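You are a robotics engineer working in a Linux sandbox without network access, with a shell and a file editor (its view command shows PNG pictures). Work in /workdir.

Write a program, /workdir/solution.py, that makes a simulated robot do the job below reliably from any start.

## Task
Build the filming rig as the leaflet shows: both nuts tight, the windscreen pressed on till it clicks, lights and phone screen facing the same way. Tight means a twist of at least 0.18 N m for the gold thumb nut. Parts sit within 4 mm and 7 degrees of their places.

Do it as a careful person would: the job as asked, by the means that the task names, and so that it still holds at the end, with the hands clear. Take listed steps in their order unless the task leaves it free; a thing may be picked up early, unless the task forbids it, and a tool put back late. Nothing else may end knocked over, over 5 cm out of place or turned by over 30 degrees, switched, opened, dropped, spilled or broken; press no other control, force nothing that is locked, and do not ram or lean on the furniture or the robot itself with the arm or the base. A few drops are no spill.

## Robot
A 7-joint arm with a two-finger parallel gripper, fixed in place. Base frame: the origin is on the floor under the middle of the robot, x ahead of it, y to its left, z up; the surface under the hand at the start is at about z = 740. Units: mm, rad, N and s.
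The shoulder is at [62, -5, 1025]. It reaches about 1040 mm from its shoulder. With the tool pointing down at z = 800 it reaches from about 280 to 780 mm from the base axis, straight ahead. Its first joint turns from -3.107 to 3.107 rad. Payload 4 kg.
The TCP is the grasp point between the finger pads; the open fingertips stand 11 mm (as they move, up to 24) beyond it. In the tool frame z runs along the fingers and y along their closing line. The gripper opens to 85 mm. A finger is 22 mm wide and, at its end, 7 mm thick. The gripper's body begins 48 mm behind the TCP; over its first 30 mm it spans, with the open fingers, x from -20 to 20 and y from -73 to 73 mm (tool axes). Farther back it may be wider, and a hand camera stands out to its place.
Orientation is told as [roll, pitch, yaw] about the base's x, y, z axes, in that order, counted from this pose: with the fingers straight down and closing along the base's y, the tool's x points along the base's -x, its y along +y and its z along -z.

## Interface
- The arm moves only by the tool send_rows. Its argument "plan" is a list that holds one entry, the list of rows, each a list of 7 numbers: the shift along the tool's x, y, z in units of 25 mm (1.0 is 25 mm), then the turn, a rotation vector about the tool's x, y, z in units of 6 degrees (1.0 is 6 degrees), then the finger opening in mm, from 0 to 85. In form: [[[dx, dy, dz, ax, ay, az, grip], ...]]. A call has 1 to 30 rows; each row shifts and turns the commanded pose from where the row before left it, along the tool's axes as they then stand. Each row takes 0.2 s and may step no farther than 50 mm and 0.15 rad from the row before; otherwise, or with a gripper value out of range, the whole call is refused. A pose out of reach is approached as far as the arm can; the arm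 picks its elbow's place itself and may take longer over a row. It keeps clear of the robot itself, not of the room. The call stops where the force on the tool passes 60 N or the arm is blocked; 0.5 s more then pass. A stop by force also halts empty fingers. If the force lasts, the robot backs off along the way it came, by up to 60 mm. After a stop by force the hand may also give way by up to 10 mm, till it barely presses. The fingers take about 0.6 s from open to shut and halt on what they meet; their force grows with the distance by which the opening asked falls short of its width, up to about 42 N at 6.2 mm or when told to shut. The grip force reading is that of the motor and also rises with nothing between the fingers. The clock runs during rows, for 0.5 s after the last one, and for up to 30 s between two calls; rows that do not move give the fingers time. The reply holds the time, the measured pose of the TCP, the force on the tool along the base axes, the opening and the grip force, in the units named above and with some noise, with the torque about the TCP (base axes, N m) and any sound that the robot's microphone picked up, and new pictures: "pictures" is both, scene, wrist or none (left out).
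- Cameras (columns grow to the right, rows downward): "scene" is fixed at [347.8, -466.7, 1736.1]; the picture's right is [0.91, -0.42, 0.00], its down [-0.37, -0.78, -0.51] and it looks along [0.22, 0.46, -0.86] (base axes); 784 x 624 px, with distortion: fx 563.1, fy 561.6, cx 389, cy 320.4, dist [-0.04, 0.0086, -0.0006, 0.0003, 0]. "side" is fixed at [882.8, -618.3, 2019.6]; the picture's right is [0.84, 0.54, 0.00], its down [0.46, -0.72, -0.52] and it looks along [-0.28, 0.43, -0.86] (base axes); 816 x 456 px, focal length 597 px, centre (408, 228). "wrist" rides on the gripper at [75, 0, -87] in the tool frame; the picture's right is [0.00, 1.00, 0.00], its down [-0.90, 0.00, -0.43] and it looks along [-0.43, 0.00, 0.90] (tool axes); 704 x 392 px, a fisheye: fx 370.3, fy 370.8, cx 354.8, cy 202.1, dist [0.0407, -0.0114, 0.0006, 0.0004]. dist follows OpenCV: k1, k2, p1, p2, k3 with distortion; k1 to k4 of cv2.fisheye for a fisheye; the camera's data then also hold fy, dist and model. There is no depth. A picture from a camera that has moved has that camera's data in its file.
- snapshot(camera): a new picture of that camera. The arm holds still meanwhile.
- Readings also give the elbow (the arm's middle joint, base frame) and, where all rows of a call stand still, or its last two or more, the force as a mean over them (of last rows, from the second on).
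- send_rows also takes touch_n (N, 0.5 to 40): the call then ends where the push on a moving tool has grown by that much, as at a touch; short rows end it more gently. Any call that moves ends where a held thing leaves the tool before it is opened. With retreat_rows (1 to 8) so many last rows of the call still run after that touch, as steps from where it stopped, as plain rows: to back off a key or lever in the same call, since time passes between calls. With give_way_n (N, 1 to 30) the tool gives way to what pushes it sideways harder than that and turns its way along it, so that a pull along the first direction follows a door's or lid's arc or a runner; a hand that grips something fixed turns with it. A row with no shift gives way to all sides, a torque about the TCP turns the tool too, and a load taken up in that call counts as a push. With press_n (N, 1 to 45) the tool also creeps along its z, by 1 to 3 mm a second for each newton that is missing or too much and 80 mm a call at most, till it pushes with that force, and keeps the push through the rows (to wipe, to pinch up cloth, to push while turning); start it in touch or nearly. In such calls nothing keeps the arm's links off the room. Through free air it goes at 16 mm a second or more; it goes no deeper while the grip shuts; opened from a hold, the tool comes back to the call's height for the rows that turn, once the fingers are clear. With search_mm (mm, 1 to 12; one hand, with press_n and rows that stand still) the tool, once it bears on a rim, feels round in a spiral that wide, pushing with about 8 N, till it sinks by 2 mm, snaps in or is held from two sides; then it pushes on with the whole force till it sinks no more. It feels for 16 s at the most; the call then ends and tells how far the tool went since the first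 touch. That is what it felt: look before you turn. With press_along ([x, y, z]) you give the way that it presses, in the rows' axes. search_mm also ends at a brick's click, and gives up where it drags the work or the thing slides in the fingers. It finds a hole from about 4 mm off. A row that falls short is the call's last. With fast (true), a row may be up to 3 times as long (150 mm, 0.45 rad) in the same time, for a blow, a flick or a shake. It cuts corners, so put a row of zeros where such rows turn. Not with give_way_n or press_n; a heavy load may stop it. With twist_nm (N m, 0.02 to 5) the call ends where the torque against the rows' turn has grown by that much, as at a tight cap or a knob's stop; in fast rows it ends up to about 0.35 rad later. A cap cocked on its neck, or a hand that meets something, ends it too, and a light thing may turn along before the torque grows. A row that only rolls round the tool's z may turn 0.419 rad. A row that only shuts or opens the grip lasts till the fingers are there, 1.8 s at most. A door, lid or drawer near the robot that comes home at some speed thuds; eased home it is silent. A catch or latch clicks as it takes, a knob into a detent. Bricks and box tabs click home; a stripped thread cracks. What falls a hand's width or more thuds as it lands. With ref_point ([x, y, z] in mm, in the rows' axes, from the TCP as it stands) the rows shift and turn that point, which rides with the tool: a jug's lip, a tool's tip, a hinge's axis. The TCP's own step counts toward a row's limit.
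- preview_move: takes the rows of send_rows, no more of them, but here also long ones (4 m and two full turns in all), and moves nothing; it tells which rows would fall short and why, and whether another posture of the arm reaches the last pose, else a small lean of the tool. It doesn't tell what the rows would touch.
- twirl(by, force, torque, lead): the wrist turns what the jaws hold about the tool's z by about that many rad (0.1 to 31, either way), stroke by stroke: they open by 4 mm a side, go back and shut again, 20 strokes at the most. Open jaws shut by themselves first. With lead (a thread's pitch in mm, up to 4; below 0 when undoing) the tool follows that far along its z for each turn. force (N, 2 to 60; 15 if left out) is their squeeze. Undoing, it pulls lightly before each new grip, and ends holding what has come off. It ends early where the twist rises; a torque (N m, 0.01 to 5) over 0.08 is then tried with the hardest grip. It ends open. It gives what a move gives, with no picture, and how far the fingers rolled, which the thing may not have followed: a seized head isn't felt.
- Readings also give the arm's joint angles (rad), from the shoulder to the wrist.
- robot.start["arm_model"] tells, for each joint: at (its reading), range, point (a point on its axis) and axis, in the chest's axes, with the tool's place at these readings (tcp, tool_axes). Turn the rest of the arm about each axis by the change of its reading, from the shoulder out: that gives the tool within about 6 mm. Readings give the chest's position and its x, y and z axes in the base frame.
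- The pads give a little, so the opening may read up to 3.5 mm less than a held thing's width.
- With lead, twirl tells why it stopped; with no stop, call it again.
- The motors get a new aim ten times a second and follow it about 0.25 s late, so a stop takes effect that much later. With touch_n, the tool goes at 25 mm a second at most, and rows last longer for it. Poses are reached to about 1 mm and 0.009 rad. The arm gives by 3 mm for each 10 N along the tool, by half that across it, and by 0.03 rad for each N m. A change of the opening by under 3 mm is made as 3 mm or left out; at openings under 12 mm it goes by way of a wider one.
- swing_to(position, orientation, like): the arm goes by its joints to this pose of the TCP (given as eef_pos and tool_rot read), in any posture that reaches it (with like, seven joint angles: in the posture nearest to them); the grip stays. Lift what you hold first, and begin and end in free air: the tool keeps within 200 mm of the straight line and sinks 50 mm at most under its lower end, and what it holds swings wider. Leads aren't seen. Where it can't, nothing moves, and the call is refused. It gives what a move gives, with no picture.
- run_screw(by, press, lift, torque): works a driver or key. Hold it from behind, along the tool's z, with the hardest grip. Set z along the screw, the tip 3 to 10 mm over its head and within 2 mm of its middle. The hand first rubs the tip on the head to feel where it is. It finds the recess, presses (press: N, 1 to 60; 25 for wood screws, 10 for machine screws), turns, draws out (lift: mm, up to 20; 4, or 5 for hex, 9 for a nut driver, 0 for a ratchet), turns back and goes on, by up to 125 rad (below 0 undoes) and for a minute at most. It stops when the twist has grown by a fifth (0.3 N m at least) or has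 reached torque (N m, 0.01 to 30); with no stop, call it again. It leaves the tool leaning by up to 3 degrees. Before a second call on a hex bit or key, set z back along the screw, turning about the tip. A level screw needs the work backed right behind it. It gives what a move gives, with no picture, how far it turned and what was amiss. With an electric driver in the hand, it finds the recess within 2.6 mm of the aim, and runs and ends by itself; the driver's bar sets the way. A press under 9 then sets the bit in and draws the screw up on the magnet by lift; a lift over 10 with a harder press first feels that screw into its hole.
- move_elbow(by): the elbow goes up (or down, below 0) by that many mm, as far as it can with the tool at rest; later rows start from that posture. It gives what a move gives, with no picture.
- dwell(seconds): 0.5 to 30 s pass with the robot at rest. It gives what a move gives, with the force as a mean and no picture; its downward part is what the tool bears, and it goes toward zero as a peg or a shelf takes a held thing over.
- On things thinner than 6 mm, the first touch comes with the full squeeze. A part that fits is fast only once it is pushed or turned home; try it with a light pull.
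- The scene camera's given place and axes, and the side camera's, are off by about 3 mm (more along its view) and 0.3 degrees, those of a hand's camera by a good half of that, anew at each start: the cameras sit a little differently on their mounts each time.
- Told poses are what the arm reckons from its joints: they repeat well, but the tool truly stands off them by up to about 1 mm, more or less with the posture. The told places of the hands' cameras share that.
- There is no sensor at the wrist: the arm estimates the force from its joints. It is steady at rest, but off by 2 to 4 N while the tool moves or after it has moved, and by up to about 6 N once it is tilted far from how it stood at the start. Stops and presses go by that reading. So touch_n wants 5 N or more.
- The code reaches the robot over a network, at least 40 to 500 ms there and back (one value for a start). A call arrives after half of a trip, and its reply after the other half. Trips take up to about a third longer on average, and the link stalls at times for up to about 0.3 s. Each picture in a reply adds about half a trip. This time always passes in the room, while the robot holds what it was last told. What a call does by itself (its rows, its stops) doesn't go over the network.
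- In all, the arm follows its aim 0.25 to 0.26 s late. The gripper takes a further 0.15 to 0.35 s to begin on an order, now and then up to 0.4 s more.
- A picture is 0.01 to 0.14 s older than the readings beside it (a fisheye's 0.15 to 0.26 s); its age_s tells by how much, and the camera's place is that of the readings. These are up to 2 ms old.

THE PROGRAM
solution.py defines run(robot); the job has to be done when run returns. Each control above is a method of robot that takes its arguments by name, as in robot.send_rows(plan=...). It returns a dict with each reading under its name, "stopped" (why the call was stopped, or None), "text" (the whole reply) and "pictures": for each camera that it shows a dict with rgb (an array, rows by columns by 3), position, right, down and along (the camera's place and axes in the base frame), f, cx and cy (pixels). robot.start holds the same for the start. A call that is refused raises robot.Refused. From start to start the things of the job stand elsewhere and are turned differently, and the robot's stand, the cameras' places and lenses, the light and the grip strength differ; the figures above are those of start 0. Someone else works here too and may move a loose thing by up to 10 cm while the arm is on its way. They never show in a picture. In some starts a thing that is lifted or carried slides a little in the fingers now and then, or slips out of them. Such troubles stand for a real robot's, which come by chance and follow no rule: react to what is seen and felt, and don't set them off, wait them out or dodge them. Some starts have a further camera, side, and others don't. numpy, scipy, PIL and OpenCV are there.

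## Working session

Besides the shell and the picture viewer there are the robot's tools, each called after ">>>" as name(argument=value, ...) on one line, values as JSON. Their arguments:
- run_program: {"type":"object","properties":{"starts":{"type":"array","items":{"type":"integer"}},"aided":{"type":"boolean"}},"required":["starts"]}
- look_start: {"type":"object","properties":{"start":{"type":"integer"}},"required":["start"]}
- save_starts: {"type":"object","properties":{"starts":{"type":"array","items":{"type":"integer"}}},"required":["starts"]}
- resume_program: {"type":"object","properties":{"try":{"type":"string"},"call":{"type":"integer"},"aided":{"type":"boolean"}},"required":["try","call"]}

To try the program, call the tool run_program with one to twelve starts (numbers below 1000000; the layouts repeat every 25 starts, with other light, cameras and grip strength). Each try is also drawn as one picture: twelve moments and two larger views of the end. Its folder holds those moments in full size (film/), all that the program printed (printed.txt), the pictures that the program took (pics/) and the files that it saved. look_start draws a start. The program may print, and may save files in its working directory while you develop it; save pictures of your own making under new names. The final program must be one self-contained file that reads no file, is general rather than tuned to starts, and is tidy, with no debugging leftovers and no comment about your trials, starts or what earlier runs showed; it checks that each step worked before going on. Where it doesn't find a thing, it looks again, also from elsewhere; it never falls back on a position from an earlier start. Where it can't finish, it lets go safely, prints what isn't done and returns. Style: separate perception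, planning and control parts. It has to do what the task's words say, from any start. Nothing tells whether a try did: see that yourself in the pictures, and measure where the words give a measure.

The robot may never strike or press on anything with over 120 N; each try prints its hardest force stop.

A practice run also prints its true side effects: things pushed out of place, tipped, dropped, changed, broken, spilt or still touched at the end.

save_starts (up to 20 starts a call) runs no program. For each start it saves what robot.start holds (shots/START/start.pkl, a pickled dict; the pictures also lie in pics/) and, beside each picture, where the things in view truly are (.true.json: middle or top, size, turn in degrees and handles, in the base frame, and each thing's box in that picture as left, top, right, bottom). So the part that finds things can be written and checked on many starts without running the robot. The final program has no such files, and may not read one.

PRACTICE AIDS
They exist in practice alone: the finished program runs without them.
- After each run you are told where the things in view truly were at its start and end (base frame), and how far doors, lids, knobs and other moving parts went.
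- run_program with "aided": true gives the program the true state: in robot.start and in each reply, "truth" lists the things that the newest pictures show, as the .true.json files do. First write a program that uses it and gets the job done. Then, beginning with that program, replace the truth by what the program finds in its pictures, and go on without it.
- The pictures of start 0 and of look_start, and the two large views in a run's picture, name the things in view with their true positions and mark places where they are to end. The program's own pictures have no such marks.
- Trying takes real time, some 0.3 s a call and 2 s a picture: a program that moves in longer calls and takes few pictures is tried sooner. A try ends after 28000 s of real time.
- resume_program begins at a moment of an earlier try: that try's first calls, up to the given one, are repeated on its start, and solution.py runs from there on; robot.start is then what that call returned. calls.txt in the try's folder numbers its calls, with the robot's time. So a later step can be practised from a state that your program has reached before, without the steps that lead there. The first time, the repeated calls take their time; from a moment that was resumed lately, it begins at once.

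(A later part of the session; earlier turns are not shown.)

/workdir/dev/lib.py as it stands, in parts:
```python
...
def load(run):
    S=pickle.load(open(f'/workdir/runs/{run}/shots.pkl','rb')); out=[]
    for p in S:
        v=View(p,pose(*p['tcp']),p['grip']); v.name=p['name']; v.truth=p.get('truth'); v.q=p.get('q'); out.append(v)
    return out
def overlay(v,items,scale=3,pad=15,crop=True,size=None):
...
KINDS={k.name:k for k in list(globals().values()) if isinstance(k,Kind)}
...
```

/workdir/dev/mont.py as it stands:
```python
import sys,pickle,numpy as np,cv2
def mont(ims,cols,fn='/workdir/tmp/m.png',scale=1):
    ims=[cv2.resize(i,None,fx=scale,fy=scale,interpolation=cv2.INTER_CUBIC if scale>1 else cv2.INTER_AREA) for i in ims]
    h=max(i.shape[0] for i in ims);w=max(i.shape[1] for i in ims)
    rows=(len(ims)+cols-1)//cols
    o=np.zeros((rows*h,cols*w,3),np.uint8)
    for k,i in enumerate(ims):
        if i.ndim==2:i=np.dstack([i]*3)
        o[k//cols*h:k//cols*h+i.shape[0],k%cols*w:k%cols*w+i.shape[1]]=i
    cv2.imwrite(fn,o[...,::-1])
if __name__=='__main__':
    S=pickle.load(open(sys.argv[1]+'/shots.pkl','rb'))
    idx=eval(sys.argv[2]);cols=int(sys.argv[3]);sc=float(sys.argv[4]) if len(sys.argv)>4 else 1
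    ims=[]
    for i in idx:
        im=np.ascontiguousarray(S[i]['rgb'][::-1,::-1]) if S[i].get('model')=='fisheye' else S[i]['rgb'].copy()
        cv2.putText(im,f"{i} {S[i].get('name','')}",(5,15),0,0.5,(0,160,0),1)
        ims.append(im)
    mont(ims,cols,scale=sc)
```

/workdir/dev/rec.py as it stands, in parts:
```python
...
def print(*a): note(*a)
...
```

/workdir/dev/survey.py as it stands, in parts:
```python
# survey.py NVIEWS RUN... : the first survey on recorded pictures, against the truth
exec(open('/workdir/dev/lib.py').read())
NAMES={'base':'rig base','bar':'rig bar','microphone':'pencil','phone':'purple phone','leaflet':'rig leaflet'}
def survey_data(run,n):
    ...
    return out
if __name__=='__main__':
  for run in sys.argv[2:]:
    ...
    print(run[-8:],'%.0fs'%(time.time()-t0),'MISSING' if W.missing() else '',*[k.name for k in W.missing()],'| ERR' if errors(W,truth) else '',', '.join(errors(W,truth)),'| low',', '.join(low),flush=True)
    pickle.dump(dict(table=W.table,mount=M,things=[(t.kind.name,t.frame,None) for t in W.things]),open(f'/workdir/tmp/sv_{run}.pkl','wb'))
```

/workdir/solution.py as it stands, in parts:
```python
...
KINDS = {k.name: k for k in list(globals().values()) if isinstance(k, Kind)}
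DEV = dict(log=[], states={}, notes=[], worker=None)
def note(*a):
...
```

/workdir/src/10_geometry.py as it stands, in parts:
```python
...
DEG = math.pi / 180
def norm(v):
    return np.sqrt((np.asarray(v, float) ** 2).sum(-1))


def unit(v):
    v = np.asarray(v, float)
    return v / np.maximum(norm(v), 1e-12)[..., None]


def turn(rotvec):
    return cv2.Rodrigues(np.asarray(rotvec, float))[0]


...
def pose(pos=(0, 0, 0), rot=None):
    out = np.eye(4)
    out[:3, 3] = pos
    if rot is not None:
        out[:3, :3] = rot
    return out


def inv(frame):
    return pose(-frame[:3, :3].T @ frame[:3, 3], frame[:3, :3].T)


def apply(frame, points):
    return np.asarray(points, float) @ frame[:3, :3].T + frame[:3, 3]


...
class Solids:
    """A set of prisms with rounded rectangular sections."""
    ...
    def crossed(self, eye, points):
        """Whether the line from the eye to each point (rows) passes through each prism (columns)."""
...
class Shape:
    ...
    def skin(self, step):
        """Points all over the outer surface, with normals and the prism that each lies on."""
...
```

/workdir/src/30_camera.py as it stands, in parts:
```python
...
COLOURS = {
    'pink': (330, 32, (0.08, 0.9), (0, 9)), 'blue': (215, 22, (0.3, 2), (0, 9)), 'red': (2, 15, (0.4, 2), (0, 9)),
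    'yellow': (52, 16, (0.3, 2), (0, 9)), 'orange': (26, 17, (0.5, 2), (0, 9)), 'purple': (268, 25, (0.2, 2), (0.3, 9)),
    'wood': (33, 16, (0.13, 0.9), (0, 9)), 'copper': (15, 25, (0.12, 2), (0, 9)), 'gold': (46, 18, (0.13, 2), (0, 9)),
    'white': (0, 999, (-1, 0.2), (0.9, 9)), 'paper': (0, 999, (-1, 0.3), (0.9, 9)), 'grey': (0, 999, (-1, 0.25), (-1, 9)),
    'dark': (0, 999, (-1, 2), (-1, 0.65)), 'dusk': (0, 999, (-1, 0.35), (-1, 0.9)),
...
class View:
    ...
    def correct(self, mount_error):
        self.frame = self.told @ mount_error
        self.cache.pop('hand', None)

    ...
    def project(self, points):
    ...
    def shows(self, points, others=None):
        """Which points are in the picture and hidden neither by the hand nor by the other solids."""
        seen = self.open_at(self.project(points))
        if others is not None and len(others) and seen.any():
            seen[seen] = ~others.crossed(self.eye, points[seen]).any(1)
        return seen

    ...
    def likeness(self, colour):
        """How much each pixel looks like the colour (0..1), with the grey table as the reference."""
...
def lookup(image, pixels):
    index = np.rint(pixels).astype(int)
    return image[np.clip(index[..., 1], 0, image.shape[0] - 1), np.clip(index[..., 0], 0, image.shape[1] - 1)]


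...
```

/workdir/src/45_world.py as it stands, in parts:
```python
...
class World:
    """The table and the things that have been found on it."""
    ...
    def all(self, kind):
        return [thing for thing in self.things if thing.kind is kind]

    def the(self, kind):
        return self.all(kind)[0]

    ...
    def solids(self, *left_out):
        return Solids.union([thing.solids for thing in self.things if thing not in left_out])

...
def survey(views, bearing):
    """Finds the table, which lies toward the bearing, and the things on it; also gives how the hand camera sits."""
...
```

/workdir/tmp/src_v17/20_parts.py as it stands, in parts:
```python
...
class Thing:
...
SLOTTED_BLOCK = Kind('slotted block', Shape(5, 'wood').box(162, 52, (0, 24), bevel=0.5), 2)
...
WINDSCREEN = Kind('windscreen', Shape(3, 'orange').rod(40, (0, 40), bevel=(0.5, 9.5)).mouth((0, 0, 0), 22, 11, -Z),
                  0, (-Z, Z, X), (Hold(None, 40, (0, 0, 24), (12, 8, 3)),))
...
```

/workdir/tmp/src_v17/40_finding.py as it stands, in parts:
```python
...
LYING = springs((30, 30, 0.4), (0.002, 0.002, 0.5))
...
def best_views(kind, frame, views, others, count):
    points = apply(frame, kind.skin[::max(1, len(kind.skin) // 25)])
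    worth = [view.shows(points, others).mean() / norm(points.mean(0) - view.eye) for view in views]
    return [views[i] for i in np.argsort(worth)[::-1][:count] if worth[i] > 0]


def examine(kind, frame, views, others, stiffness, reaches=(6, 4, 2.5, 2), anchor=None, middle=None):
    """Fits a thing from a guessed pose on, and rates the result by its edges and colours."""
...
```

>>> run_program(starts=[112,113,114,115,116,117,118,119,120,121,122,123], aided=true)

```text
start 112: the program crashed; ended at 61 s after 30 calls; force stops 0; side effects: none; picture: runs/020_start112/film.png
truly, at the start (base frame, mm): filming rig base middle [616.0, 61.0, 786.0], turned -83.0 degrees; white battery pack middle [830.0, 315.0, 752.0], turned 15.0 degrees; pink rig bar middle [737.0, 110.0, 748.0], turned 88.0 degrees; stand ring light middle [654.0, -364.0, 827.0], turned -179.0 degrees; blue phone cradle middle [759.0, -284.0, 773.0], turned 120.0 degrees; grey fill light middle [455.0, -28.0, 751.0], turned 157.0 degrees; red microphone mount middle [436.0, -147.0, 760.0], turned 57.0 degrees; black pop shield middle [650.0, -94.0, 806.0], turned -179.0 degrees; purple phone middle [533.0, 328.0, 814.0], turned -32.0 degrees; yellow light filter middle [496.0, 269.0, 780.0], turned -32.0 degrees; silver pencil microphone middle [471.0, 230.0, 797.0], turned -32.0 degrees; gold thumb nut middle [543.0, -138.0, 747.0], turned 15.0 degrees; gold thumb nut middle [450.0, 76.0, 747.0], turned 147.0 degrees; orange windscreen middle [691.0, 549.0, 760.0], turned -156.0 degrees; slotted block middle [500.0, 276.0, 752.0], turned 58.0 degrees
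truly, at the end (base frame, mm): filming rig base middle [616.0, 61.0, 786.0], turned -83.0 degrees; white battery pack middle [830.0, 315.0, 752.0], turned 15.0 degrees; pink rig bar middle [737.0, 110.0, 748.0], turned 88.0 degrees; stand ring light middle [654.0, -364.0, 827.0], turned -179.0 degrees; blue phone cradle middle [759.0, -284.0, 773.0], turned 120.0 degrees; grey fill light middle [455.0, -28.0, 751.0], turned 157.0 degrees; red microphone mount middle [436.0, -147.0, 760.0], turned 57.0 degrees; black pop shield middle [650.0, -94.0, 806.0], turned -179.0 degrees; purple phone middle [533.0, 328.0, 814.0], turned -32.0 degrees; yellow light filter middle [496.0, 269.0, 780.0], turned -32.0 degrees; silver pencil microphone middle [471.0, 230.0, 797.0], turned -32.0 degrees; gold thumb nut middle [543.0, -138.0, 747.0], turned 15.0 degrees; gold thumb nut middle [450.0, 76.0, 747.0], turned 147.0 degrees; orange windscreen middle [691.0, 549.0, 760.0], turned -156.0 degrees; peg block middle [652.0, -229.0, 751.0], turned -89.0 degrees; white cube charger middle [555.0, -685.0, 758.0], turned -75.0 degrees
Traceback (most recent call last):
  File "solution.py", line 2503, in run
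    _print(DEV['notes'][-1][-200:])
           ~~~~~~~~~~~~^^^^
IndexError: list index out of range

start 113: the program ran to its end; ended at 52 s after 31 calls; force stops 0; side effects: none; picture: runs/020_start113/film.png
truly, at the start (base frame, mm): filming rig base middle [485.0, 179.0, 786.0], turned 75.0 degrees; white battery pack middle [361.0, 433.0, 752.0], turned 145.0 degrees; pink rig bar middle [660.0, 106.0, 748.0], turned 92.0 degrees; stand ring light middle [594.0, -333.0, 827.0], turned -172.0 degrees; blue phone cradle middle [346.0, -124.0, 773.0], turned 80.0 degrees; grey fill light middle [421.0, -5.0, 751.0], turned 105.0 degrees; red microphone mount middle [745.0, -217.0, 760.0], turned 55.0 degrees; black pop shield middle [554.0, -66.0, 806.0], turned -172.0 degrees; purple phone middle [594.0, 552.0, 814.0], turned -3.0 degrees; yellow light filter middle [591.0, 482.0, 780.0], turned -3.0 degrees; silver pencil microphone middle [589.0, 436.0, 797.0], turned -3.0 degrees; gold thumb nut middle [506.0, 17.0, 747.0], turned -43.0 degrees; gold thumb nut middle [705.0, -131.0, 747.0], turned -104.0 degrees; orange windscreen middle [576.0, 347.0, 760.0], turned 2.0 degrees; peg block middle [574.0, -200.0, 751.0], turned -82.0 degrees
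truly, at the end (base frame, mm): filming rig base middle [485.0, 179.0, 786.0], turned 75.0 degrees; white battery pack middle [361.0, 433.0, 752.0], turned 145.0 degrees; pink rig bar middle [660.0, 106.0, 748.0], turned 92.0 degrees; stand ring light middle [594.0, -333.0, 827.0], turned -172.0 degrees; blue phone cradle middle [346.0, -124.0, 773.0], turned 80.0 degrees; grey fill light middle [421.0, -5.0, 751.0], turned 105.0 degrees; red microphone mount middle [745.0, -217.0, 760.0], turned 55.0 degrees; black pop shield middle [554.0, -66.0, 806.0], turned -172.0 degrees; purple phone middle [594.0, 552.0, 814.0], turned -3.0 degrees; yellow light filter middle [591.0, 482.0, 780.0], turned -3.0 degrees; silver pencil microphone middle [589.0, 436.0, 797.0], turned -3.0 degrees; gold thumb nut middle [506.0, 17.0, 747.0], turned -43.0 degrees; gold thumb nut middle [705.0, -131.0, 747.0], turned -104.0 degrees; orange windscreen middle [576.0, 347.0, 760.0], turned 2.0 degrees; white cube charger middle [505.0, -635.0, 758.0], turned -75.0 degrees; white watch strap carton middle [610.0, -635.0, 752.0], turned 3.0 degrees
[12] REFUSED swing_to it found no way there; nothing moved

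start 114: the program ran to its end; ended at 58 s after 31 calls; force stops 0; side effects: none; picture: runs/020_start114/film.png
truly, at the start (base frame, mm): filming rig base middle [447.0, 41.0, 786.0], turned 12.0 degrees; white battery pack middle [348.0, 348.0, 752.0], turned -55.0 degrees; pink rig bar middle [665.0, 35.0, 748.0], turned -90.0 degrees; stand ring light middle [602.0, -365.0, 827.0], turned -179.0 degrees; blue phone cradle middle [480.0, -144.0, 773.0], turned -77.0 degrees; grey fill light middle [367.0, -143.0, 751.0], turned -114.0 degrees; red microphone mount middle [530.0, -314.0, 760.0], turned 94.0 degrees; black pop shield middle [598.0, -95.0, 806.0], turned -179.0 degrees; purple phone middle [714.0, 407.0, 814.0], turned -34.0 degrees; yellow light filter middle [674.0, 349.0, 780.0], turned -34.0 degrees; silver pencil microphone middle [648.0, 311.0, 797.0], turned -34.0 degrees; gold thumb nut middle [535.0, -147.0, 747.0], turned 173.0 degrees; gold thumb nut middle [728.0, -78.0, 747.0], turned 126.0 degrees; orange windscreen middle [483.0, 262.0, 760.0], turned 146.0 degrees; peg block middle [600.0, -230.0, 751.0], turned -89.0 degrees
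truly, at the end (base frame, mm): filming rig base middle [447.0, 41.0, 786.0], turned 12.0 degrees; white battery pack middle [348.0, 348.0, 752.0], turned -55.0 degrees; pink rig bar middle [665.0, 35.0, 748.0], turned -90.0 degrees; stand ring light middle [602.0, -365.0, 827.0], turned -179.0 degrees; blue phone cradle middle [480.0, -144.0, 773.0], turned -77.0 degrees; grey fill light middle [367.0, -143.0, 751.0], turned -114.0 degrees; red microphone mount middle [530.0, -314.0, 760.0], turned 94.0 degrees; black pop shield middle [598.0, -95.0, 806.0], turned -179.0 degrees; purple phone middle [714.0, 407.0, 814.0], turned -34.0 degrees; yellow light filter middle [674.0, 349.0, 780.0], turned -34.0 degrees; silver pencil microphone middle [648.0, 311.0, 797.0], turned -34.0 degrees; gold thumb nut middle [535.0, -147.0, 747.0], turned 173.0 degrees; gold thumb nut middle [728.0, -78.0, 747.0], turned 126.0 degrees; orange windscreen middle [483.0, 262.0, 760.0], turned 146.0 degrees; peg block middle [600.0, -230.0, 751.0], turned -89.0 degrees; filming rig leaflet middle [875.0, -32.0, 873.0], turned -86.0 degrees
[12] REFUSED swing_to it found no way there; nothing moved

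start 115: the program ran to its end; ended at 57 s after 31 calls; force stops 0; side effects: none; picture: runs/020_start115/film.png
truly, at the start (base frame, mm): filming rig base middle [562.0, 185.0, 786.0], turned -90.0 degrees; white battery pack middle [521.0, 647.0, 752.0], turned -132.0 degrees; pink rig bar middle [701.0, 259.0, 748.0], turned 90.0 degrees; stand ring light middle [599.0, -304.0, 827.0], turned -179.0 degrees; blue phone cradle middle [464.0, -67.0, 773.0], turned -109.0 degrees; grey fill light middle [769.0, -208.0, 751.0], turned -137.0 degrees; red microphone mount middle [512.0, 27.0, 760.0], turned 84.0 degrees; black pop shield middle [593.0, -34.0, 806.0], turned -179.0 degrees; purple phone middle [531.0, 497.0, 814.0], turned 10.0 degrees; yellow light filter middle [543.0, 428.0, 780.0], turned 10.0 degrees; silver pencil microphone middle [551.0, 382.0, 797.0], turned 10.0 degrees; gold thumb nut middle [626.0, 325.0, 747.0], turned 142.0 degrees; gold thumb nut middle [395.0, 133.0, 747.0], turned 137.0 degrees; orange windscreen middle [371.0, 357.0, 760.0], turned -148.0 degrees; slotted block middle [542.0, 437.0, 752.0], turned 100.0 degrees
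truly, at the end (base frame, mm): filming rig base middle [562.0, 185.0, 786.0], turned -90.0 degrees; white battery pack middle [521.0, 647.0, 752.0], turned -132.0 degrees; pink rig bar middle [701.0, 259.0, 748.0], turned 90.0 degrees; stand ring light middle [599.0, -304.0, 827.0], turned -179.0 degrees; blue phone cradle middle [464.0, -67.0, 773.0], turned -109.0 degrees; grey fill light middle [769.0, -208.0, 751.0], turned -137.0 degrees; red microphone mount middle [512.0, 27.0, 760.0], turned 84.0 degrees; black pop shield middle [593.0, -34.0, 806.0], turned -179.0 degrees; purple phone middle [531.0, 497.0, 814.0], turned 10.0 degrees; yellow light filter middle [543.0, 428.0, 780.0], turned 10.0 degrees; silver pencil microphone middle [551.0, 382.0, 797.0], turned 10.0 degrees; gold thumb nut middle [626.0, 325.0, 747.0], turned 142.0 degrees; gold thumb nut middle [395.0, 133.0, 747.0], turned 137.0 degrees; orange windscreen middle [371.0, 357.0, 760.0], turned -148.0 degrees; peg block middle [596.0, -169.0, 751.0], turned -89.0 degrees
[12] REFUSED swing_to it found no way there; nothing moved

start 116: the program crashed; ended at 56 s after 30 calls; force stops 0; side effects: none; picture: runs/020_start116/film.png
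truly, at the start (base frame, mm): filming rig base middle [414.0, -464.0, 786.0], turned -137.0 degrees; white battery pack middle [393.0, -248.0, 752.0], turned 100.0 degrees; pink rig bar middle [486.0, -533.0, 748.0], turned -136.0 degrees; stand ring light middle [130.0, -777.0, 827.0], turned 134.0 degrees; blue phone cradle middle [369.0, -801.0, 773.0], turned -54.0 degrees; grey fill light middle [206.0, -409.0, 751.0], turned 19.0 degrees; red microphone mount middle [37.0, -650.0, 760.0], turned -114.0 degrees; black pop shield middle [324.0, -588.0, 806.0], turned 134.0 degrees; purple phone middle [680.0, -164.0, 814.0], turned -34.0 degrees; yellow light filter middle [641.0, -222.0, 780.0], turned -34.0 degrees; silver pencil microphone middle [616.0, -260.0, 797.0], turned -34.0 degrees; gold thumb nut middle [146.0, -497.0, 747.0], turned 125.0 degrees; gold thumb nut middle [194.0, -537.0, 747.0], turned 15.0 degrees; orange windscreen middle [659.0, 6.0, 760.0], turned -13.0 degrees
truly, at the end (base frame, mm): filming rig base middle [414.0, -464.0, 786.0], turned -137.0 degrees; white battery pack middle [393.0, -248.0, 752.0], turned 100.0 degrees; pink rig bar middle [486.0, -533.0, 748.0], turned -136.0 degrees; stand ring light middle [130.0, -777.0, 827.0], turned 134.0 degrees; blue phone cradle middle [369.0, -801.0, 773.0], turned -54.0 degrees; grey fill light middle [206.0, -409.0, 751.0], turned 19.0 degrees; red microphone mount middle [37.0, -650.0, 760.0], turned -114.0 degrees; black pop shield middle [324.0, -588.0, 806.0], turned 134.0 degrees; purple phone middle [680.0, -164.0, 814.0], turned -34.0 degrees; yellow light filter middle [641.0, -222.0, 780.0], turned -34.0 degrees; silver pencil microphone middle [616.0, -260.0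, 797.0], turned -34.0 degrees; gold thumb nut middle [146.0, -497.0, 747.0], turned 125.0 degrees; gold thumb nut middle [194.0, -537.0, 747.0], turned 15.0 degrees; orange windscreen middle [659.0, 6.0, 760.0], turned -13.0 degrees; peg block middle [227.0, -683.0, 751.0], turned -136.0 degrees
Traceback (most recent call last):
  File "solution.py", line 2503, in run
    _print(DEV['notes'][-1][-200:])
           ~~~~~~~~~~~~^^^^
IndexError: list index out of range

start 117: the program ran to its end; ended at 63 s after 31 calls; force stops 0; side effects: none; picture: runs/020_start117/film.png
truly, at the start (base frame, mm): filming rig base middle [526.0, 89.0, 786.0], turned 63.0 degrees; white battery pack middle [684.0, 372.0, 752.0], turned -31.0 degrees; pink rig bar middle [668.0, 90.0, 748.0], turned -88.0 degrees; stand ring light middle [597.0, -365.0, 827.0], turned -180.0 degrees; blue phone cradle middle [437.0, -189.0, 773.0], turned 19.0 degrees; grey fill light middle [721.0, -381.0, 751.0], turned -96.0 degrees; red microphone mount middle [333.0, 40.0, 760.0], turned -152.0 degrees; black pop shield middle [597.0, -95.0, 806.0], turned -180.0 degrees; purple phone middle [564.0, 391.0, 814.0], turned 10.0 degrees; yellow light filter middle [576.0, 322.0, 780.0], turned 10.0 degrees; silver pencil microphone middle [584.0, 277.0, 797.0], turned 10.0 degrees; gold thumb nut middle [415.0, -265.0, 747.0], turned -172.0 degrees; gold thumb nut middle [743.0, -33.0, 747.0], turned -175.0 degrees; orange windscreen middle [464.0, 331.0, 760.0], turned 88.0 degrees; peg block middle [597.0, -230.0, 751.0], turned -90.0 degrees
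truly, at the end (base frame, mm): filming rig base middle [526.0, 89.0, 786.0], turned 63.0 degrees; white battery pack middle [684.0, 372.0, 752.0], turned -31.0 degrees; pink rig bar middle [668.0, 90.0, 748.0], turned -88.0 degrees; stand ring light middle [597.0, -365.0, 827.0], turned -180.0 degrees; blue phone cradle middle [437.0, -189.0, 773.0], turned 19.0 degrees; grey fill light middle [721.0, -381.0, 751.0], turned -96.0 degrees; red microphone mount middle [333.0, 40.0, 760.0], turned -152.0 degrees; black pop shield middle [597.0, -95.0, 806.0], turned -180.0 degrees; purple phone middle [564.0, 391.0, 814.0], turned 10.0 degrees; yellow light filter middle [576.0, 322.0, 780.0], turned 10.0 degrees; silver pencil microphone middle [584.0, 277.0, 797.0], turned 10.0 degrees; gold thumb nut middle [415.0, -265.0, 747.0], turned -172.0 degrees; gold thumb nut middle [743.0, -33.0, 747.0], turned -175.0 degrees; orange windscreen middle [464.0, 331.0, 760.0], turned 88.0 degrees; white cube charger middle [505.0, -685.0, 758.0], turned -75.0 degrees; white watch strap carton middle [610.0, -685.0, 752.0], turned 3.0 degrees
[12] REFUSED swing_to it found no way there; nothing moved

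start 118: the program crashed; ended at 64 s after 30 calls; force stops 0; side effects: none; picture: runs/020_start118/film.png
truly, at the start (base frame, mm): filming rig base middle [357.0, 378.0, 786.0], turned 56.0 degrees; white battery pack middle [179.0, 449.0, 752.0], turned -40.0 degrees; pink rig bar middle [458.0, 558.0, 748.0], turned -43.0 degrees; stand ring light middle [716.0, 200.0, 827.0], turned -135.0 degrees; blue phone cradle middle [658.0, 327.0, 773.0], turned -55.0 degrees; grey fill light middle [736.0, 144.0, 751.0], turned 128.0 degrees; red microphone mount middle [470.0, 160.0, 760.0], turned -15.0 degrees; black pop shield middle [525.0, 390.0, 806.0], turned -135.0 degrees; purple phone middle [122.0, 826.0, 814.0], turned 37.0 degrees; yellow light filter middle [163.0, 770.0, 780.0], turned 37.0 degrees; silver pencil microphone middle [191.0, 733.0, 797.0], turned 37.0 degrees; gold thumb nut middle [447.0, 248.0, 747.0], turned -165.0 degrees; gold thumb nut middle [528.0, 277.0, 747.0], turned -126.0 degrees; orange windscreen middle [84.0, 622.0, 760.0], turned -90.0 degrees; peg block middle [620.0, 295.0, 751.0], turned -45.0 degrees
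truly, at the end (base frame, mm): filming rig base middle [357.0, 378.0, 786.0], turned 56.0 degrees; white battery pack middle [179.0, 449.0, 752.0], turned -40.0 degrees; pink rig bar middle [458.0, 558.0, 748.0], turned -43.0 degrees; stand ring light middle [716.0, 200.0, 827.0], turned -135.0 degrees; blue phone cradle middle [658.0, 327.0, 773.0], turned -55.0 degrees; grey fill light middle [736.0, 144.0, 751.0], turned 128.0 degrees; red microphone mount middle [470.0, 160.0, 760.0], turned -15.0 degrees; black pop shield middle [525.0, 390.0, 806.0], turned -135.0 degrees; purple phone middle [122.0, 826.0, 814.0], turned 37.0 degrees; yellow light filter middle [163.0, 770.0, 780.0], turned 37.0 degrees; silver pencil microphone middle [191.0, 733.0, 797.0], turned 37.0 degrees; gold thumb nut middle [447.0, 248.0, 747.0], turned -165.0 degrees; gold thumb nut middle [528.0, 277.0, 747.0], turned -126.0 degrees; orange windscreen middle [84.0, 622.0, 760.0], turned -90.0 degrees; white cube charger middle [877.0, -92.0, 758.0], turned -30.0 degrees; white watch strap carton middle [951.0, -17.0, 752.0], turned 48.0 degrees
Traceback (most recent call last):
  File "solution.py", line 2503, in run
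    _print(DEV['notes'][-1][-200:])
           ~~~~~~~~~~~~^^^^
IndexError: list index out of range

start 119: the program ran to its end; ended at 53 s after 31 calls; force stops 0; side effects: none; picture: runs/020_start119/film.png
truly, at the start (base frame, mm): filming rig base middle [427.0, 189.0, 786.0], turned 116.0 degrees; white battery pack middle [518.0, 576.0, 752.0], turned -76.0 degrees; pink rig bar middle [723.0, 160.0, 748.0], turned -92.0 degrees; stand ring light middle [640.0, -209.0, 827.0], turned -174.0 degrees; blue phone cradle middle [356.0, -58.0, 773.0], turned 120.0 degrees; grey fill light middle [632.0, 158.0, 751.0], turned 69.0 degrees; red microphone mount middle [478.0, -36.0, 760.0], turned -61.0 degrees; black pop shield middle [613.0, 59.0, 806.0], turned -174.0 degrees; purple phone middle [614.0, 522.0, 814.0], turned 6.0 degrees; yellow light filter middle [622.0, 452.0, 780.0], turned 6.0 degrees; silver pencil microphone middle [627.0, 407.0, 797.0], turned 6.0 degrees; gold thumb nut middle [767.0, -134.0, 747.0], turned 99.0 degrees; gold thumb nut middle [559.0, 273.0, 747.0], turned 119.0 degrees; orange windscreen middle [418.0, 377.0, 760.0], turned 135.0 degrees; slotted block middle [621.0, 461.0, 752.0], turned 96.0 degrees
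truly, at the end (base frame, mm): filming rig base middle [427.0, 189.0, 786.0], turned 116.0 degrees; white battery pack middle [518.0, 576.0, 752.0], turned -76.0 degrees; pink rig bar middle [723.0, 160.0, 748.0], turned -92.0 degrees; stand ring light middle [640.0, -209.0, 827.0], turned -174.0 degrees; blue phone cradle middle [356.0, -58.0, 773.0], turned 120.0 degrees; grey fill light middle [632.0, 158.0, 751.0], turned 69.0 degrees; red microphone mount middle [478.0, -36.0, 760.0], turned -61.0 degrees; black pop shield middle [613.0, 59.0, 806.0], turned -174.0 degrees; purple phone middle [614.0, 522.0, 814.0], turned 6.0 degrees; yellow light filter middle [622.0, 452.0, 780.0], turned 6.0 degrees; silver pencil microphone middle [627.0, 407.0, 797.0], turned 6.0 degrees; gold thumb nut middle [767.0, -134.0, 747.0], turned 99.0 degrees; gold thumb nut middle [559.0, 273.0, 747.0], turned 119.0 degrees; orange windscreen middle [418.0, 377.0, 760.0], turned 135.0 degrees; white watch strap carton middle [610.0, -535.0, 752.0], turned 3.0 degrees; yellow card safe middle [710.0, -500.0, 750.0], turned -80.0 degrees
[12] REFUSED swing_to it found no way there; nothing moved

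start 120: the program ran to its end; ended at 67 s after 31 calls; force stops 0; side effects: none; picture: runs/020_start120/film.png
truly, at the start (base frame, mm): filming rig base middle [442.0, 136.0, 786.0], turned 162.0 degrees; white battery pack middle [573.0, 314.0, 752.0], turned -102.0 degrees; pink rig bar middle [667.0, 111.0, 748.0], turned -90.0 degrees; stand ring light middle [597.0, -315.0, 827.0], turned 180.0 degrees; blue phone cradle middle [462.0, -234.0, 773.0], turned 168.0 degrees; grey fill light middle [439.0, -332.0, 751.0], turned -70.0 degrees; red microphone mount middle [407.0, -132.0, 760.0], turned -70.0 degrees; black pop shield middle [597.0, -45.0, 806.0], turned 180.0 degrees; purple phone middle [565.0, 549.0, 814.0], turned 6.0 degrees; yellow light filter middle [572.0, 479.0, 780.0], turned 6.0 degrees; silver pencil microphone middle [576.0, 433.0, 797.0], turned 6.0 degrees; gold thumb nut middle [756.0, -65.0, 747.0], turned -151.0 degrees; gold thumb nut middle [524.0, -15.0, 747.0], turned 33.0 degrees; orange windscreen middle [659.0, 415.0, 760.0], turned 75.0 degrees; peg block middle [597.0, -180.0, 751.0], turned -90.0 degrees; white cube charger middle [505.0, -635.0, 758.0], turned -75.0 degrees
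truly, at the end (base frame, mm): filming rig base middle [442.0, 136.0, 786.0], turned 162.0 degrees; white battery pack middle [573.0, 314.0, 752.0], turned -102.0 degrees; pink rig bar middle [667.0, 111.0, 748.0], turned -90.0 degrees; stand ring light middle [597.0, -315.0, 827.0], turned 180.0 degrees; blue phone cradle middle [462.0, -234.0, 773.0], turned 168.0 degrees; grey fill light middle [439.0, -332.0, 751.0], turned -70.0 degrees; red microphone mount middle [407.0, -132.0, 760.0], turned -70.0 degrees; black pop shield middle [597.0, -45.0, 806.0], turned 180.0 degrees; yellow light filter middle [572.0, 479.0, 780.0], turned 6.0 degrees; silver pencil microphone middle [576.0, 433.0, 797.0], turned 6.0 degrees; gold thumb nut middle [756.0, -65.0, 747.0], turned -151.0 degrees; gold thumb nut middle [524.0, -15.0, 747.0], turned 33.0 degrees; orange windscreen middle [659.0, 415.0, 760.0], turned 75.0 degrees; white cube charger middle [505.0, -635.0, 758.0], turned -75.0 degrees; white watch strap carton middle [610.0, -635.0, 752.0], turned 3.0 degrees; yellow card safe middle [710.0, -600.0, 750.0], turned -80.0 degrees
[12] REFUSED swing_to it found no way there; nothing moved

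start 121: the program ran to its end; ended at 57 s after 31 calls; force stops 0; side effects: none; picture: runs/020_start121/film.png
truly, at the start (base frame, mm): filming rig base middle [570.0, 140.0, 786.0], turned 179.0 degrees; white battery pack middle [420.0, 293.0, 752.0], turned 47.0 degrees; pink rig bar middle [744.0, 109.0, 748.0], turned -89.0 degrees; stand ring light middle [632.0, -340.0, 827.0], turned -177.0 degrees; blue phone cradle middle [720.0, -432.0, 773.0], turned -141.0 degrees; grey fill light middle [781.0, -234.0, 750.0], turned 36.0 degrees; red microphone mount middle [440.0, 8.0, 760.0], turned 123.0 degrees; black pop shield middle [620.0, -70.0, 806.0], turned -177.0 degrees; purple phone middle [627.0, 460.0, 814.0], turned -1.0 degrees; yellow light filter middle [625.0, 390.0, 780.0], turned -1.0 degrees; silver pencil microphone middle [624.0, 344.0, 797.0], turned -1.0 degrees; gold thumb nut middle [697.0, -158.0, 747.0], turned -173.0 degrees; gold thumb nut middle [483.0, -100.0, 747.0], turned 167.0 degrees; orange windscreen middle [718.0, 423.0, 760.0], turned -134.0 degrees; slotted block middle [625.0, 399.0, 752.0], turned 89.0 degrees
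truly, at the end (base frame, mm): filming rig base middle [570.0, 140.0, 786.0], turned 179.0 degrees; white battery pack middle [420.0, 293.0, 752.0], turned 47.0 degrees; pink rig bar middle [744.0, 109.0, 748.0], turned -89.0 degrees; stand ring light middle [632.0, -340.0, 827.0], turned -177.0 degrees; blue phone cradle middle [720.0, -432.0, 773.0], turned -141.0 degrees; grey fill light middle [781.0, -234.0, 750.0], turned 36.0 degrees; red microphone mount middle [440.0, 8.0, 760.0], turned 123.0 degrees; black pop shield middle [620.0, -70.0, 806.0], turned -177.0 degrees; purple phone middle [627.0, 460.0, 814.0], turned -1.0 degrees; yellow light filter middle [625.0, 390.0, 780.0], turned -1.0 degrees; silver pencil microphone middle [624.0, 344.0, 797.0], turned -1.0 degrees; gold thumb nut middle [697.0, -158.0, 747.0], turned -173.0 degrees; gold thumb nut middle [483.0, -100.0, 747.0], turned 167.0 degrees; orange windscreen middle [718.0, 423.0, 760.0], turned -134.0 degrees; peg block middle [626.0, -205.0, 751.0], turned -87.0 degrees
[12] REFUSED swing_to it found no way there; nothing moved

start 122: the program ran to its end; ended at 53 s after 31 calls; force stops 0; side effects: none; picture: runs/020_start122/film.png
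truly, at the start (base frame, mm): filming rig base middle [509.0, 221.0, 786.0], turned 59.0 degrees; white battery pack middle [461.0, 397.0, 752.0], turned -169.0 degrees; pink rig bar middle [734.0, 294.0, 748.0], turned 91.0 degrees; stand ring light middle [736.0, -227.0, 827.0], turned -168.0 degrees; blue phone cradle middle [539.0, 71.0, 773.0], turned -6.0 degrees; grey fill light middle [638.0, -325.0, 751.0], turned 46.0 degrees; red microphone mount middle [567.0, -51.0, 760.0], turned -123.0 degrees; black pop shield middle [680.0, 37.0, 806.0], turned -168.0 degrees; purple phone middle [603.0, 510.0, 814.0], turned 12.0 degrees; yellow light filter middle [617.0, 442.0, 780.0], turned 12.0 degrees; silver pencil microphone middle [626.0, 397.0, 797.0], turned 12.0 degrees; gold thumb nut middle [467.0, -217.0, 747.0], turned 3.0 degrees; gold thumb nut middle [504.0, -98.0, 747.0], turned -128.0 degrees; orange windscreen middle [779.0, 620.0, 760.0], turned -13.0 degrees
truly, at the end (base frame, mm): filming rig base middle [509.0, 221.0, 786.0], turned 59.0 degrees; white battery pack middle [461.0, 397.0, 752.0], turned -169.0 degrees; pink rig bar middle [734.0, 294.0, 748.0], turned 91.0 degrees; stand ring light middle [736.0, -227.0, 827.0], turned -168.0 degrees; blue phone cradle middle [539.0, 71.0, 773.0], turned -6.0 degrees; grey fill light middle [638.0, -325.0, 751.0], turned 46.0 degrees; red microphone mount middle [567.0, -51.0, 760.0], turned -123.0 degrees; black pop shield middle [680.0, 37.0, 806.0], turned -168.0 degrees; purple phone middle [603.0, 510.0, 814.0], turned 12.0 degrees; yellow light filter middle [617.0, 442.0, 780.0], turned 12.0 degrees; silver pencil microphone middle [626.0, 397.0, 797.0], turned 12.0 degrees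; gold thumb nut middle [467.0, -217.0, 747.0], turned 3.0 degrees; gold thumb nut middle [504.0, -98.0, 747.0], turned -128.0 degrees; orange windscreen middle [779.0, 620.0, 760.0], turned -13.0 degrees; peg block middle [708.0, -95.0, 751.0], turned -78.0 degrees; white cube charger middle [555.0, -585.0, 758.0], turned -75.0 degrees
[12] REFUSED swing_to it found no way there; nothing moved

start 123: the program crashed; ended at 53 s after 30 calls; force stops 0; side effects: none; picture: runs/020_start123/film.png
truly, at the start (base frame, mm): filming rig base middle [498.0, 313.0, 786.0], turned -71.0 degrees; white battery pack middle [761.0, 596.0, 752.0], turned 60.0 degrees; pink rig bar middle [695.0, 314.0, 748.0], turned -94.0 degrees; stand ring light middle [653.0, -217.0, 827.0], turned -172.0 degrees; blue phone cradle middle [451.0, -209.0, 773.0], turned 178.0 degrees; grey fill light middle [667.0, -37.0, 780.0], turned -46.0 degrees; red microphone mount middle [369.0, -125.0, 760.0], turned -72.0 degrees; black pop shield middle [615.0, 51.0, 806.0], turned -172.0 degrees; purple phone middle [530.0, 597.0, 814.0], turned -25.0 degrees; yellow light filter middle [500.0, 534.0, 780.0], turned -25.0 degrees; silver pencil microphone middle [480.0, 492.0, 797.0], turned -25.0 degrees; gold thumb nut middle [578.0, 116.0, 747.0], turned -33.0 degrees; gold thumb nut middle [536.0, -138.0, 747.0], turned 162.0 degrees; orange windscreen middle [404.0, 671.0, 760.0], turned -163.0 degrees
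truly, at the end (base frame, mm): filming rig base middle [498.0, 313.0, 786.0], turned -71.0 degrees; white battery pack middle [761.0, 596.0, 752.0], turned 60.0 degrees; pink rig bar middle [695.0, 314.0, 748.0], turned -94.0 degrees; stand ring light middle [653.0, -217.0, 827.0], turned -172.0 degrees; blue phone cradle middle [451.0, -209.0, 773.0], turned 178.0 degrees; grey fill light middle [667.0, -37.0, 780.0], turned -46.0 degrees; red microphone mount middle [369.0, -125.0, 760.0], turned -72.0 degrees; black pop shield middle [615.0, 51.0, 806.0], turned -172.0 degrees; purple phone middle [530.0, 597.0, 814.0], turned -25.0 degrees; yellow light filter middle [500.0, 534.0, 780.0], turned -25.0 degrees; silver pencil microphone middle [480.0, 492.0, 797.0], turned -25.0 degrees; gold thumb nut middle [578.0, 116.0, 747.0], turned -33.0 degrees; gold thumb nut middle [536.0, -138.0, 747.0], turned 162.0 degrees; orange windscreen middle [404.0, 671.0, 760.0], turned -163.0 degrees; peg block middle [634.0, -83.0, 751.0], turned -82.0 degrees; filming rig leaflet middle [862.0, 132.0, 873.0], turned -92.0 degrees
Traceback (most recent call last):
  File "solution.py", line 2503, in run
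    _print(DEV['notes'][-1][-200:])
           ~~~~~~~~~~~~^^^^
IndexError: list index out of range
```

```bash
cd /workdir && export OMP_NUM_THREADS=1 OPENBLAS_NUM_THREADS=1; sed -i "s/notes=\[\], worker/notes=['-'], worker/" dev/rec.py; cat tmp/s1.txt tmp/s2.txt; (python3 dev/survey.py 8 020_start11{2,3,4,5,6,7} > tmp/s3.txt 2>&1 &) ; python3 dev/survey.py 8 020_start1{18,19,20,21,22,23} > tmp/s4.txt 2>&1; sleep 15; cat tmp/s3.txt tmp/s4.txt
```

```text
start100 28s  | ERR leaflet e191 t0 y180 | low 
start101 25s    | low windscreen 0.89/0.47
start102 22s    | low 
start103 34s MISSING phone light filter | ERR slotted block e9 t0 y1, fill light e1 t-0 y-39 | low 
start104 48s MISSING phone light filter | ERR slotted block e16 t0 y-0, microphone e472 t19 y0 | low 
start105 23s    | low 
start106 30s    | low 
start107 29s    | low 
start108 25s MISSING windscreen | ERR leaflet e192 t0 y-180 | low 
start109 22s    | low 
start110 24s    | low 
start111 25s    | low 
start112 23s    | low microphone 0.60/0.72
start113 23s    | low 
start114 24s    | low 
start115 45s MISSING phone microphone windscreen | ERR slotted block e11 t0 y0 | low light filter 0.39/0.79
start116 45s MISSING phone | ERR slotted block e12 t0 y0, microphone e383 t90 y0, leaflet e548 t0 y-11 | low 
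start117 25s  | ERR leaflet e512 t0 y88 | low windscreen 0.94/0.47, leaflet 0.47/0.88
start118 28s    | low pop shield 0.63/0.53
start119 22s    | low windscreen 0.92/0.48
start120 22s    | low 
start121 42s MISSING phone | ERR slotted block e9 t0 y-0, light filter e5 t1 y1, microphone e238 t90 y-0 | low light filter 0.47/0.73, microphone 0.43/0.92
start122 22s    | low 
start123 42s  | ERR leaflet e474 t0 y96, fill light e146 t73 y-137 | low 
```

```bash
cd /workdir && export OMP_NUM_THREADS=1 OPENBLAS_NUM_THREADS=1; cat > dev/sv.py <<'P'
# helpers for survey data
__n=__name__; __name__='x'; exec(open('/workdir/dev/survey.py').read().split("if __name__")[0].replace("exec(open('/workdir/dev/lib.py').read())","")); __name__=__n
def RUN(n): return [d.split('/')[-1] for d in sorted(glob.glob(f'/workdir/runs/*_start{n}'))][-1]
def sv(n,nv=8):
    run=RUN(n); V,b,truth,sc=survey_data(run,nv); st=pickle.load(open(f'/workdir/tmp/sv_{run}.pkl','rb'))
    for v in V: v.correct(st['mount'])
    return V,World(st['table'],[Thing(KINDS[n],f) for n,f,i in st['things']]),truth,sc
def true_of(truth,kind): return [x for x in truth if NAMES.get(kind.name,kind.name) in x['name']]
def true_frame(truth,kind):
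    x=true_of(truth,kind)[0]; R=turn(x['yaw']*DEG*Z); return pose(x['centre']-R@kind.middle,R)
P
cat > tmp/a.py <<'P'
exec(open('/workdir/dev/lib.py').read()); exec(open('/workdir/dev/sv.py').read())
ims=[]
for n in (103,104,115,121):
    V,W,truth,sc=sv(n); k=SLOTTED_BLOCK; f=W.the(k).frame; T=true_frame(truth,k)
    for F in (f,T):
        r=examine(k,F,V,Solids(),LYING); print(n,r.score,r.colour,r.amount,(inv(T)@r.frame)[:3,3])
    for v in best_views(k,f,V,Solids(),3): ims.append(overlay(v,[(k.shape,f)],pad=40,size=380))
mont(ims,3)
P
python3 tmp/a.py
```

```text
103 0.570083401083979 0.8041179573448906 356.5980034476098 [-8.46  0.4   0.17]
103 0.7065708149495336 0.8717886200631355 349.22631987829135 [ 1.34  0.41 -0.04]
104 0.6226439951240879 0.8444573825463315 411.4679457062485 [15.61 -0.21 -0.39]
104 0.7532271166051612 0.8831081143953389 417.15634301530554 [ 0.82 -0.07 -0.18]
115 0.5949336389316544 0.7761620603961709 428.07950434460827 [-11.99  -0.63  -0.13]
115 0.7252281346898528 0.8130796065241653 424.51425830242 [-0.62 -0.55 -0.02]
121 0.6815596957822607 0.8015673504398605 430.12801648738866 [-9.78 -0.39 -0.29]
121 0.8144889184579065 0.8663135460036957 410.3260190273779 [ 1.3  -0.36 -0.13]
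```

View /workdir/tmp/m.png

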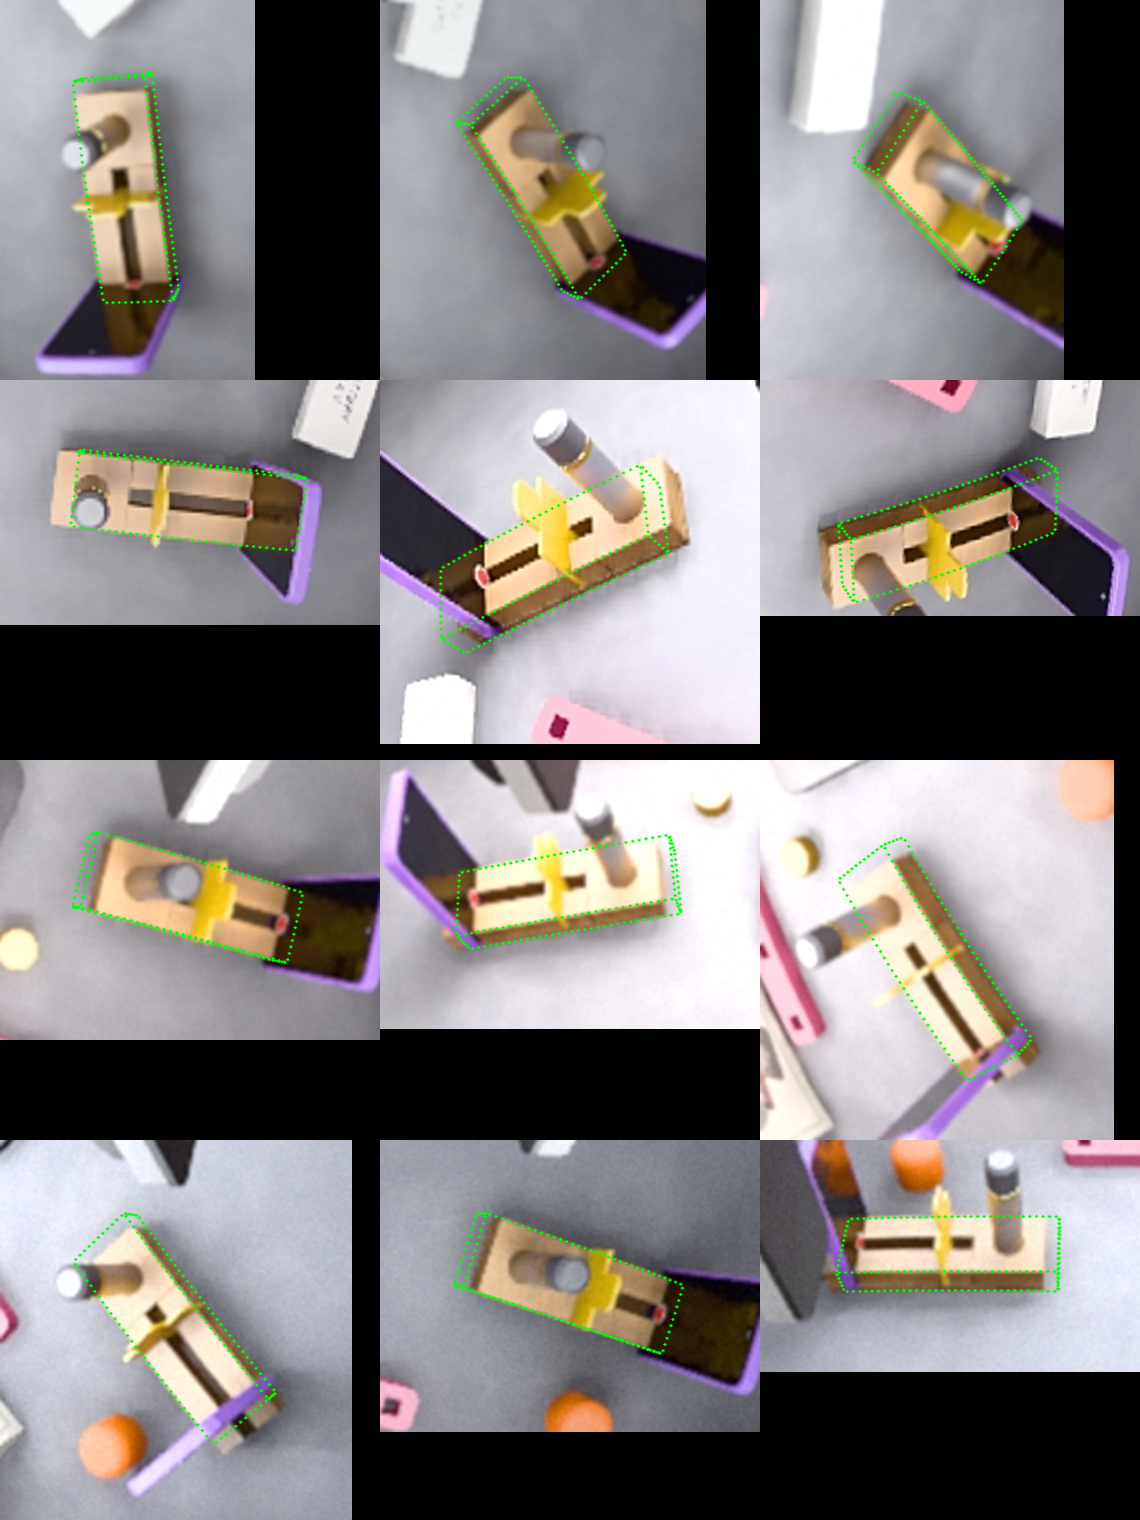

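```bash
cd /workdir && export OMP_NUM_THREADS=1 OPENBLAS_NUM_THREADS=1; cat > tmp/a.py <<'P'
exec(open('/workdir/dev/lib.py').read()); exec(open('/workdir/dev/sv.py').read())
# colour statistics of every painted surface at the found (right) poses
stats={}
for n in range(100,124):
    V,W,truth,sc=sv(n)
    if not W.all(WINDSCREEN): W.things.append(Thing(WINDSCREEN,true_frame(truth,WINDSCREEN)))
    for t in W.things:
        c=true_of(truth,t.kind)
        if not c or min(norm(t.middle-x['centre']) for x in c)>5: continue
        k=t.kind; others=W.solids(t)
        for v in best_views(k,t.frame,V,others,4):
            v.likeness('red'); eye=apply(inv(t.frame),v.eye)
            pick=np.random.default_rng(0).permutation(len(k.skin))[:300]; skin,nor,paint=k.skin[pick],k.normals[pick],k.paint[pick]
            s=(unit(eye-skin)*nor).sum(1)>.25; s[s]=v.shows(apply(t.frame,skin[s]),others)
            if not s.any(): continue
            s[s]=~k.shape.solids.crossed(eye,skin[s]+1.5*nor[s]).any(1)
            for col in np.unique(paint[s]):
                px=v.project(apply(t.frame,skin[s&(paint==col)]))
                stats.setdefault((k.name,col),{}).setdefault(n,[]).append(np.c_[lookup(v.cache['hsv'],px),lookup(v.likeness(col),px)])
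pickle.dump(stats,open('tmp/colstats.pkl','wb'))
for (k,col),d in stats.items():
    if col=='any' or col.startswith('not'): continue
    A=np.vstack([x for l in d.values() for x in l]); m=COLOURS[col][0]; h=(A[:,0]-m+180)%360-180+m
    L=[np.vstack(l)[:,3].mean() for l in d.values()]
    print('%-17s%-7s'%(k,col),'h',np.percentile(h,[5,25,50,75,95]).round(),'s',np.percentile(A[:,1],[5,25,50,95]),'v',np.percentile(A[:,2],[5,50,95]),'like',np.percentile(L,[0,10,50]))
P
python3 tmp/a.py
```

```text
bar              pink    h [339. 342. 347. 350. 353.] s [0.17 0.23 0.27 0.6 ] v [0.79 1.33 1.58] like [0.95 1.   1.  ]
peg block        wood    h [29. 31. 32. 33. 37.] s [0.2  0.3  0.38 0.6 ] v [0.58 1.21 1.49] like [0.94 0.98 0.99]
slotted block    wood    h [27. 32. 33. 34. 40.] s [0.17 0.29 0.4  0.65] v [0.48 0.89 1.41] like [0.87 0.95 0.97]
base             copper  h [11. 14. 16. 21. 27.] s [0.12 0.24 0.35 0.66] v [0.33 0.61 1.35] like [0.9  0.91 0.95]
base             grey    h [-166. -122.   43.   91.  161.] s [0.   0.01 0.02 0.11] v [0.43 0.94 1.24] like [0.97 0.97 0.98]
ring light       dark    h [-30.  24.  30.  33.  43.] s [0.05 0.15 0.25 0.44] v [0.19 0.41 1.03] like [0.33 0.45 0.67]
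ring light       grey    h [-150.   30.   55.   65.   94.] s [0.01 0.04 0.05 0.12] v [0.36 1.3  1.58] like [0.97 0.99 1.  ]
ring light       white   h [39. 52. 58. 68. 96.] s [0.03 0.05 0.06 0.12] v [1.12 1.43 1.58] like [0.95 0.95 0.97]
pop shield       dark    h [-124.  -75.  -19.   22.   33.] s [0.03 0.06 0.16 0.49] v [0.26 0.5  0.98] like [0.56 0.62 0.68]
phone            purple  h [261. 265. 268. 272. 295.] s [0.16 0.24 0.34 0.49] v [0.65 1.03 1.47] like [0.67 0.73 0.85]
light filter     yellow  h [41. 45. 47. 48. 50.] s [0.23 0.55 0.74 0.96] v [0.85 1.18 1.43] like [0.76 0.85 0.93]
microphone       dusk    h [-158.  -90.   20.   37.  120.] s [0.01 0.02 0.06 0.47] v [0.42 0.77 1.26] like [0.45 0.48 0.53]
phone cradle     blue    h [213. 215. 217. 218. 220.] s [0.26 0.4  0.52 0.83] v [0.85 1.16 1.43] like [0.8  0.85 0.92]
microphone mount red     h [1. 2. 3. 3. 4.] s [0.39 0.55 0.67 0.9 ] v [0.78 1.19 1.48] like [0.86 0.9  0.94]
windscreen       orange  h [19. 21. 24. 28. 30.] s [0.24 0.43 0.63 0.95] v [0.82 1.24 1.56] like [0.18 0.45 0.67]
thumb nut        gold    h [39. 41. 42. 44. 53.] s [0.15 0.25 0.41 0.72] v [0.62 1.18 1.52] like [0.87 0.93 0.97]
battery          white   h [ 35.  53.  65.  81. 136.] s [0.02 0.03 0.04 0.08] v [0.84 1.33 1.57] like [0.75 0.85 0.94]
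fill light       grey    h [-177. -167. -148.  154.  177.] s [0.01 0.02 0.02 0.07] v [0.5  1.1  1.38] like [0.97 1.   1.  ]
leaflet          paper   h [14. 39. 45. 50. 90.] s [0.04 0.07 0.08 0.13] v [0.61 1.36 1.52] like [0.86 0.89 0.92]
```

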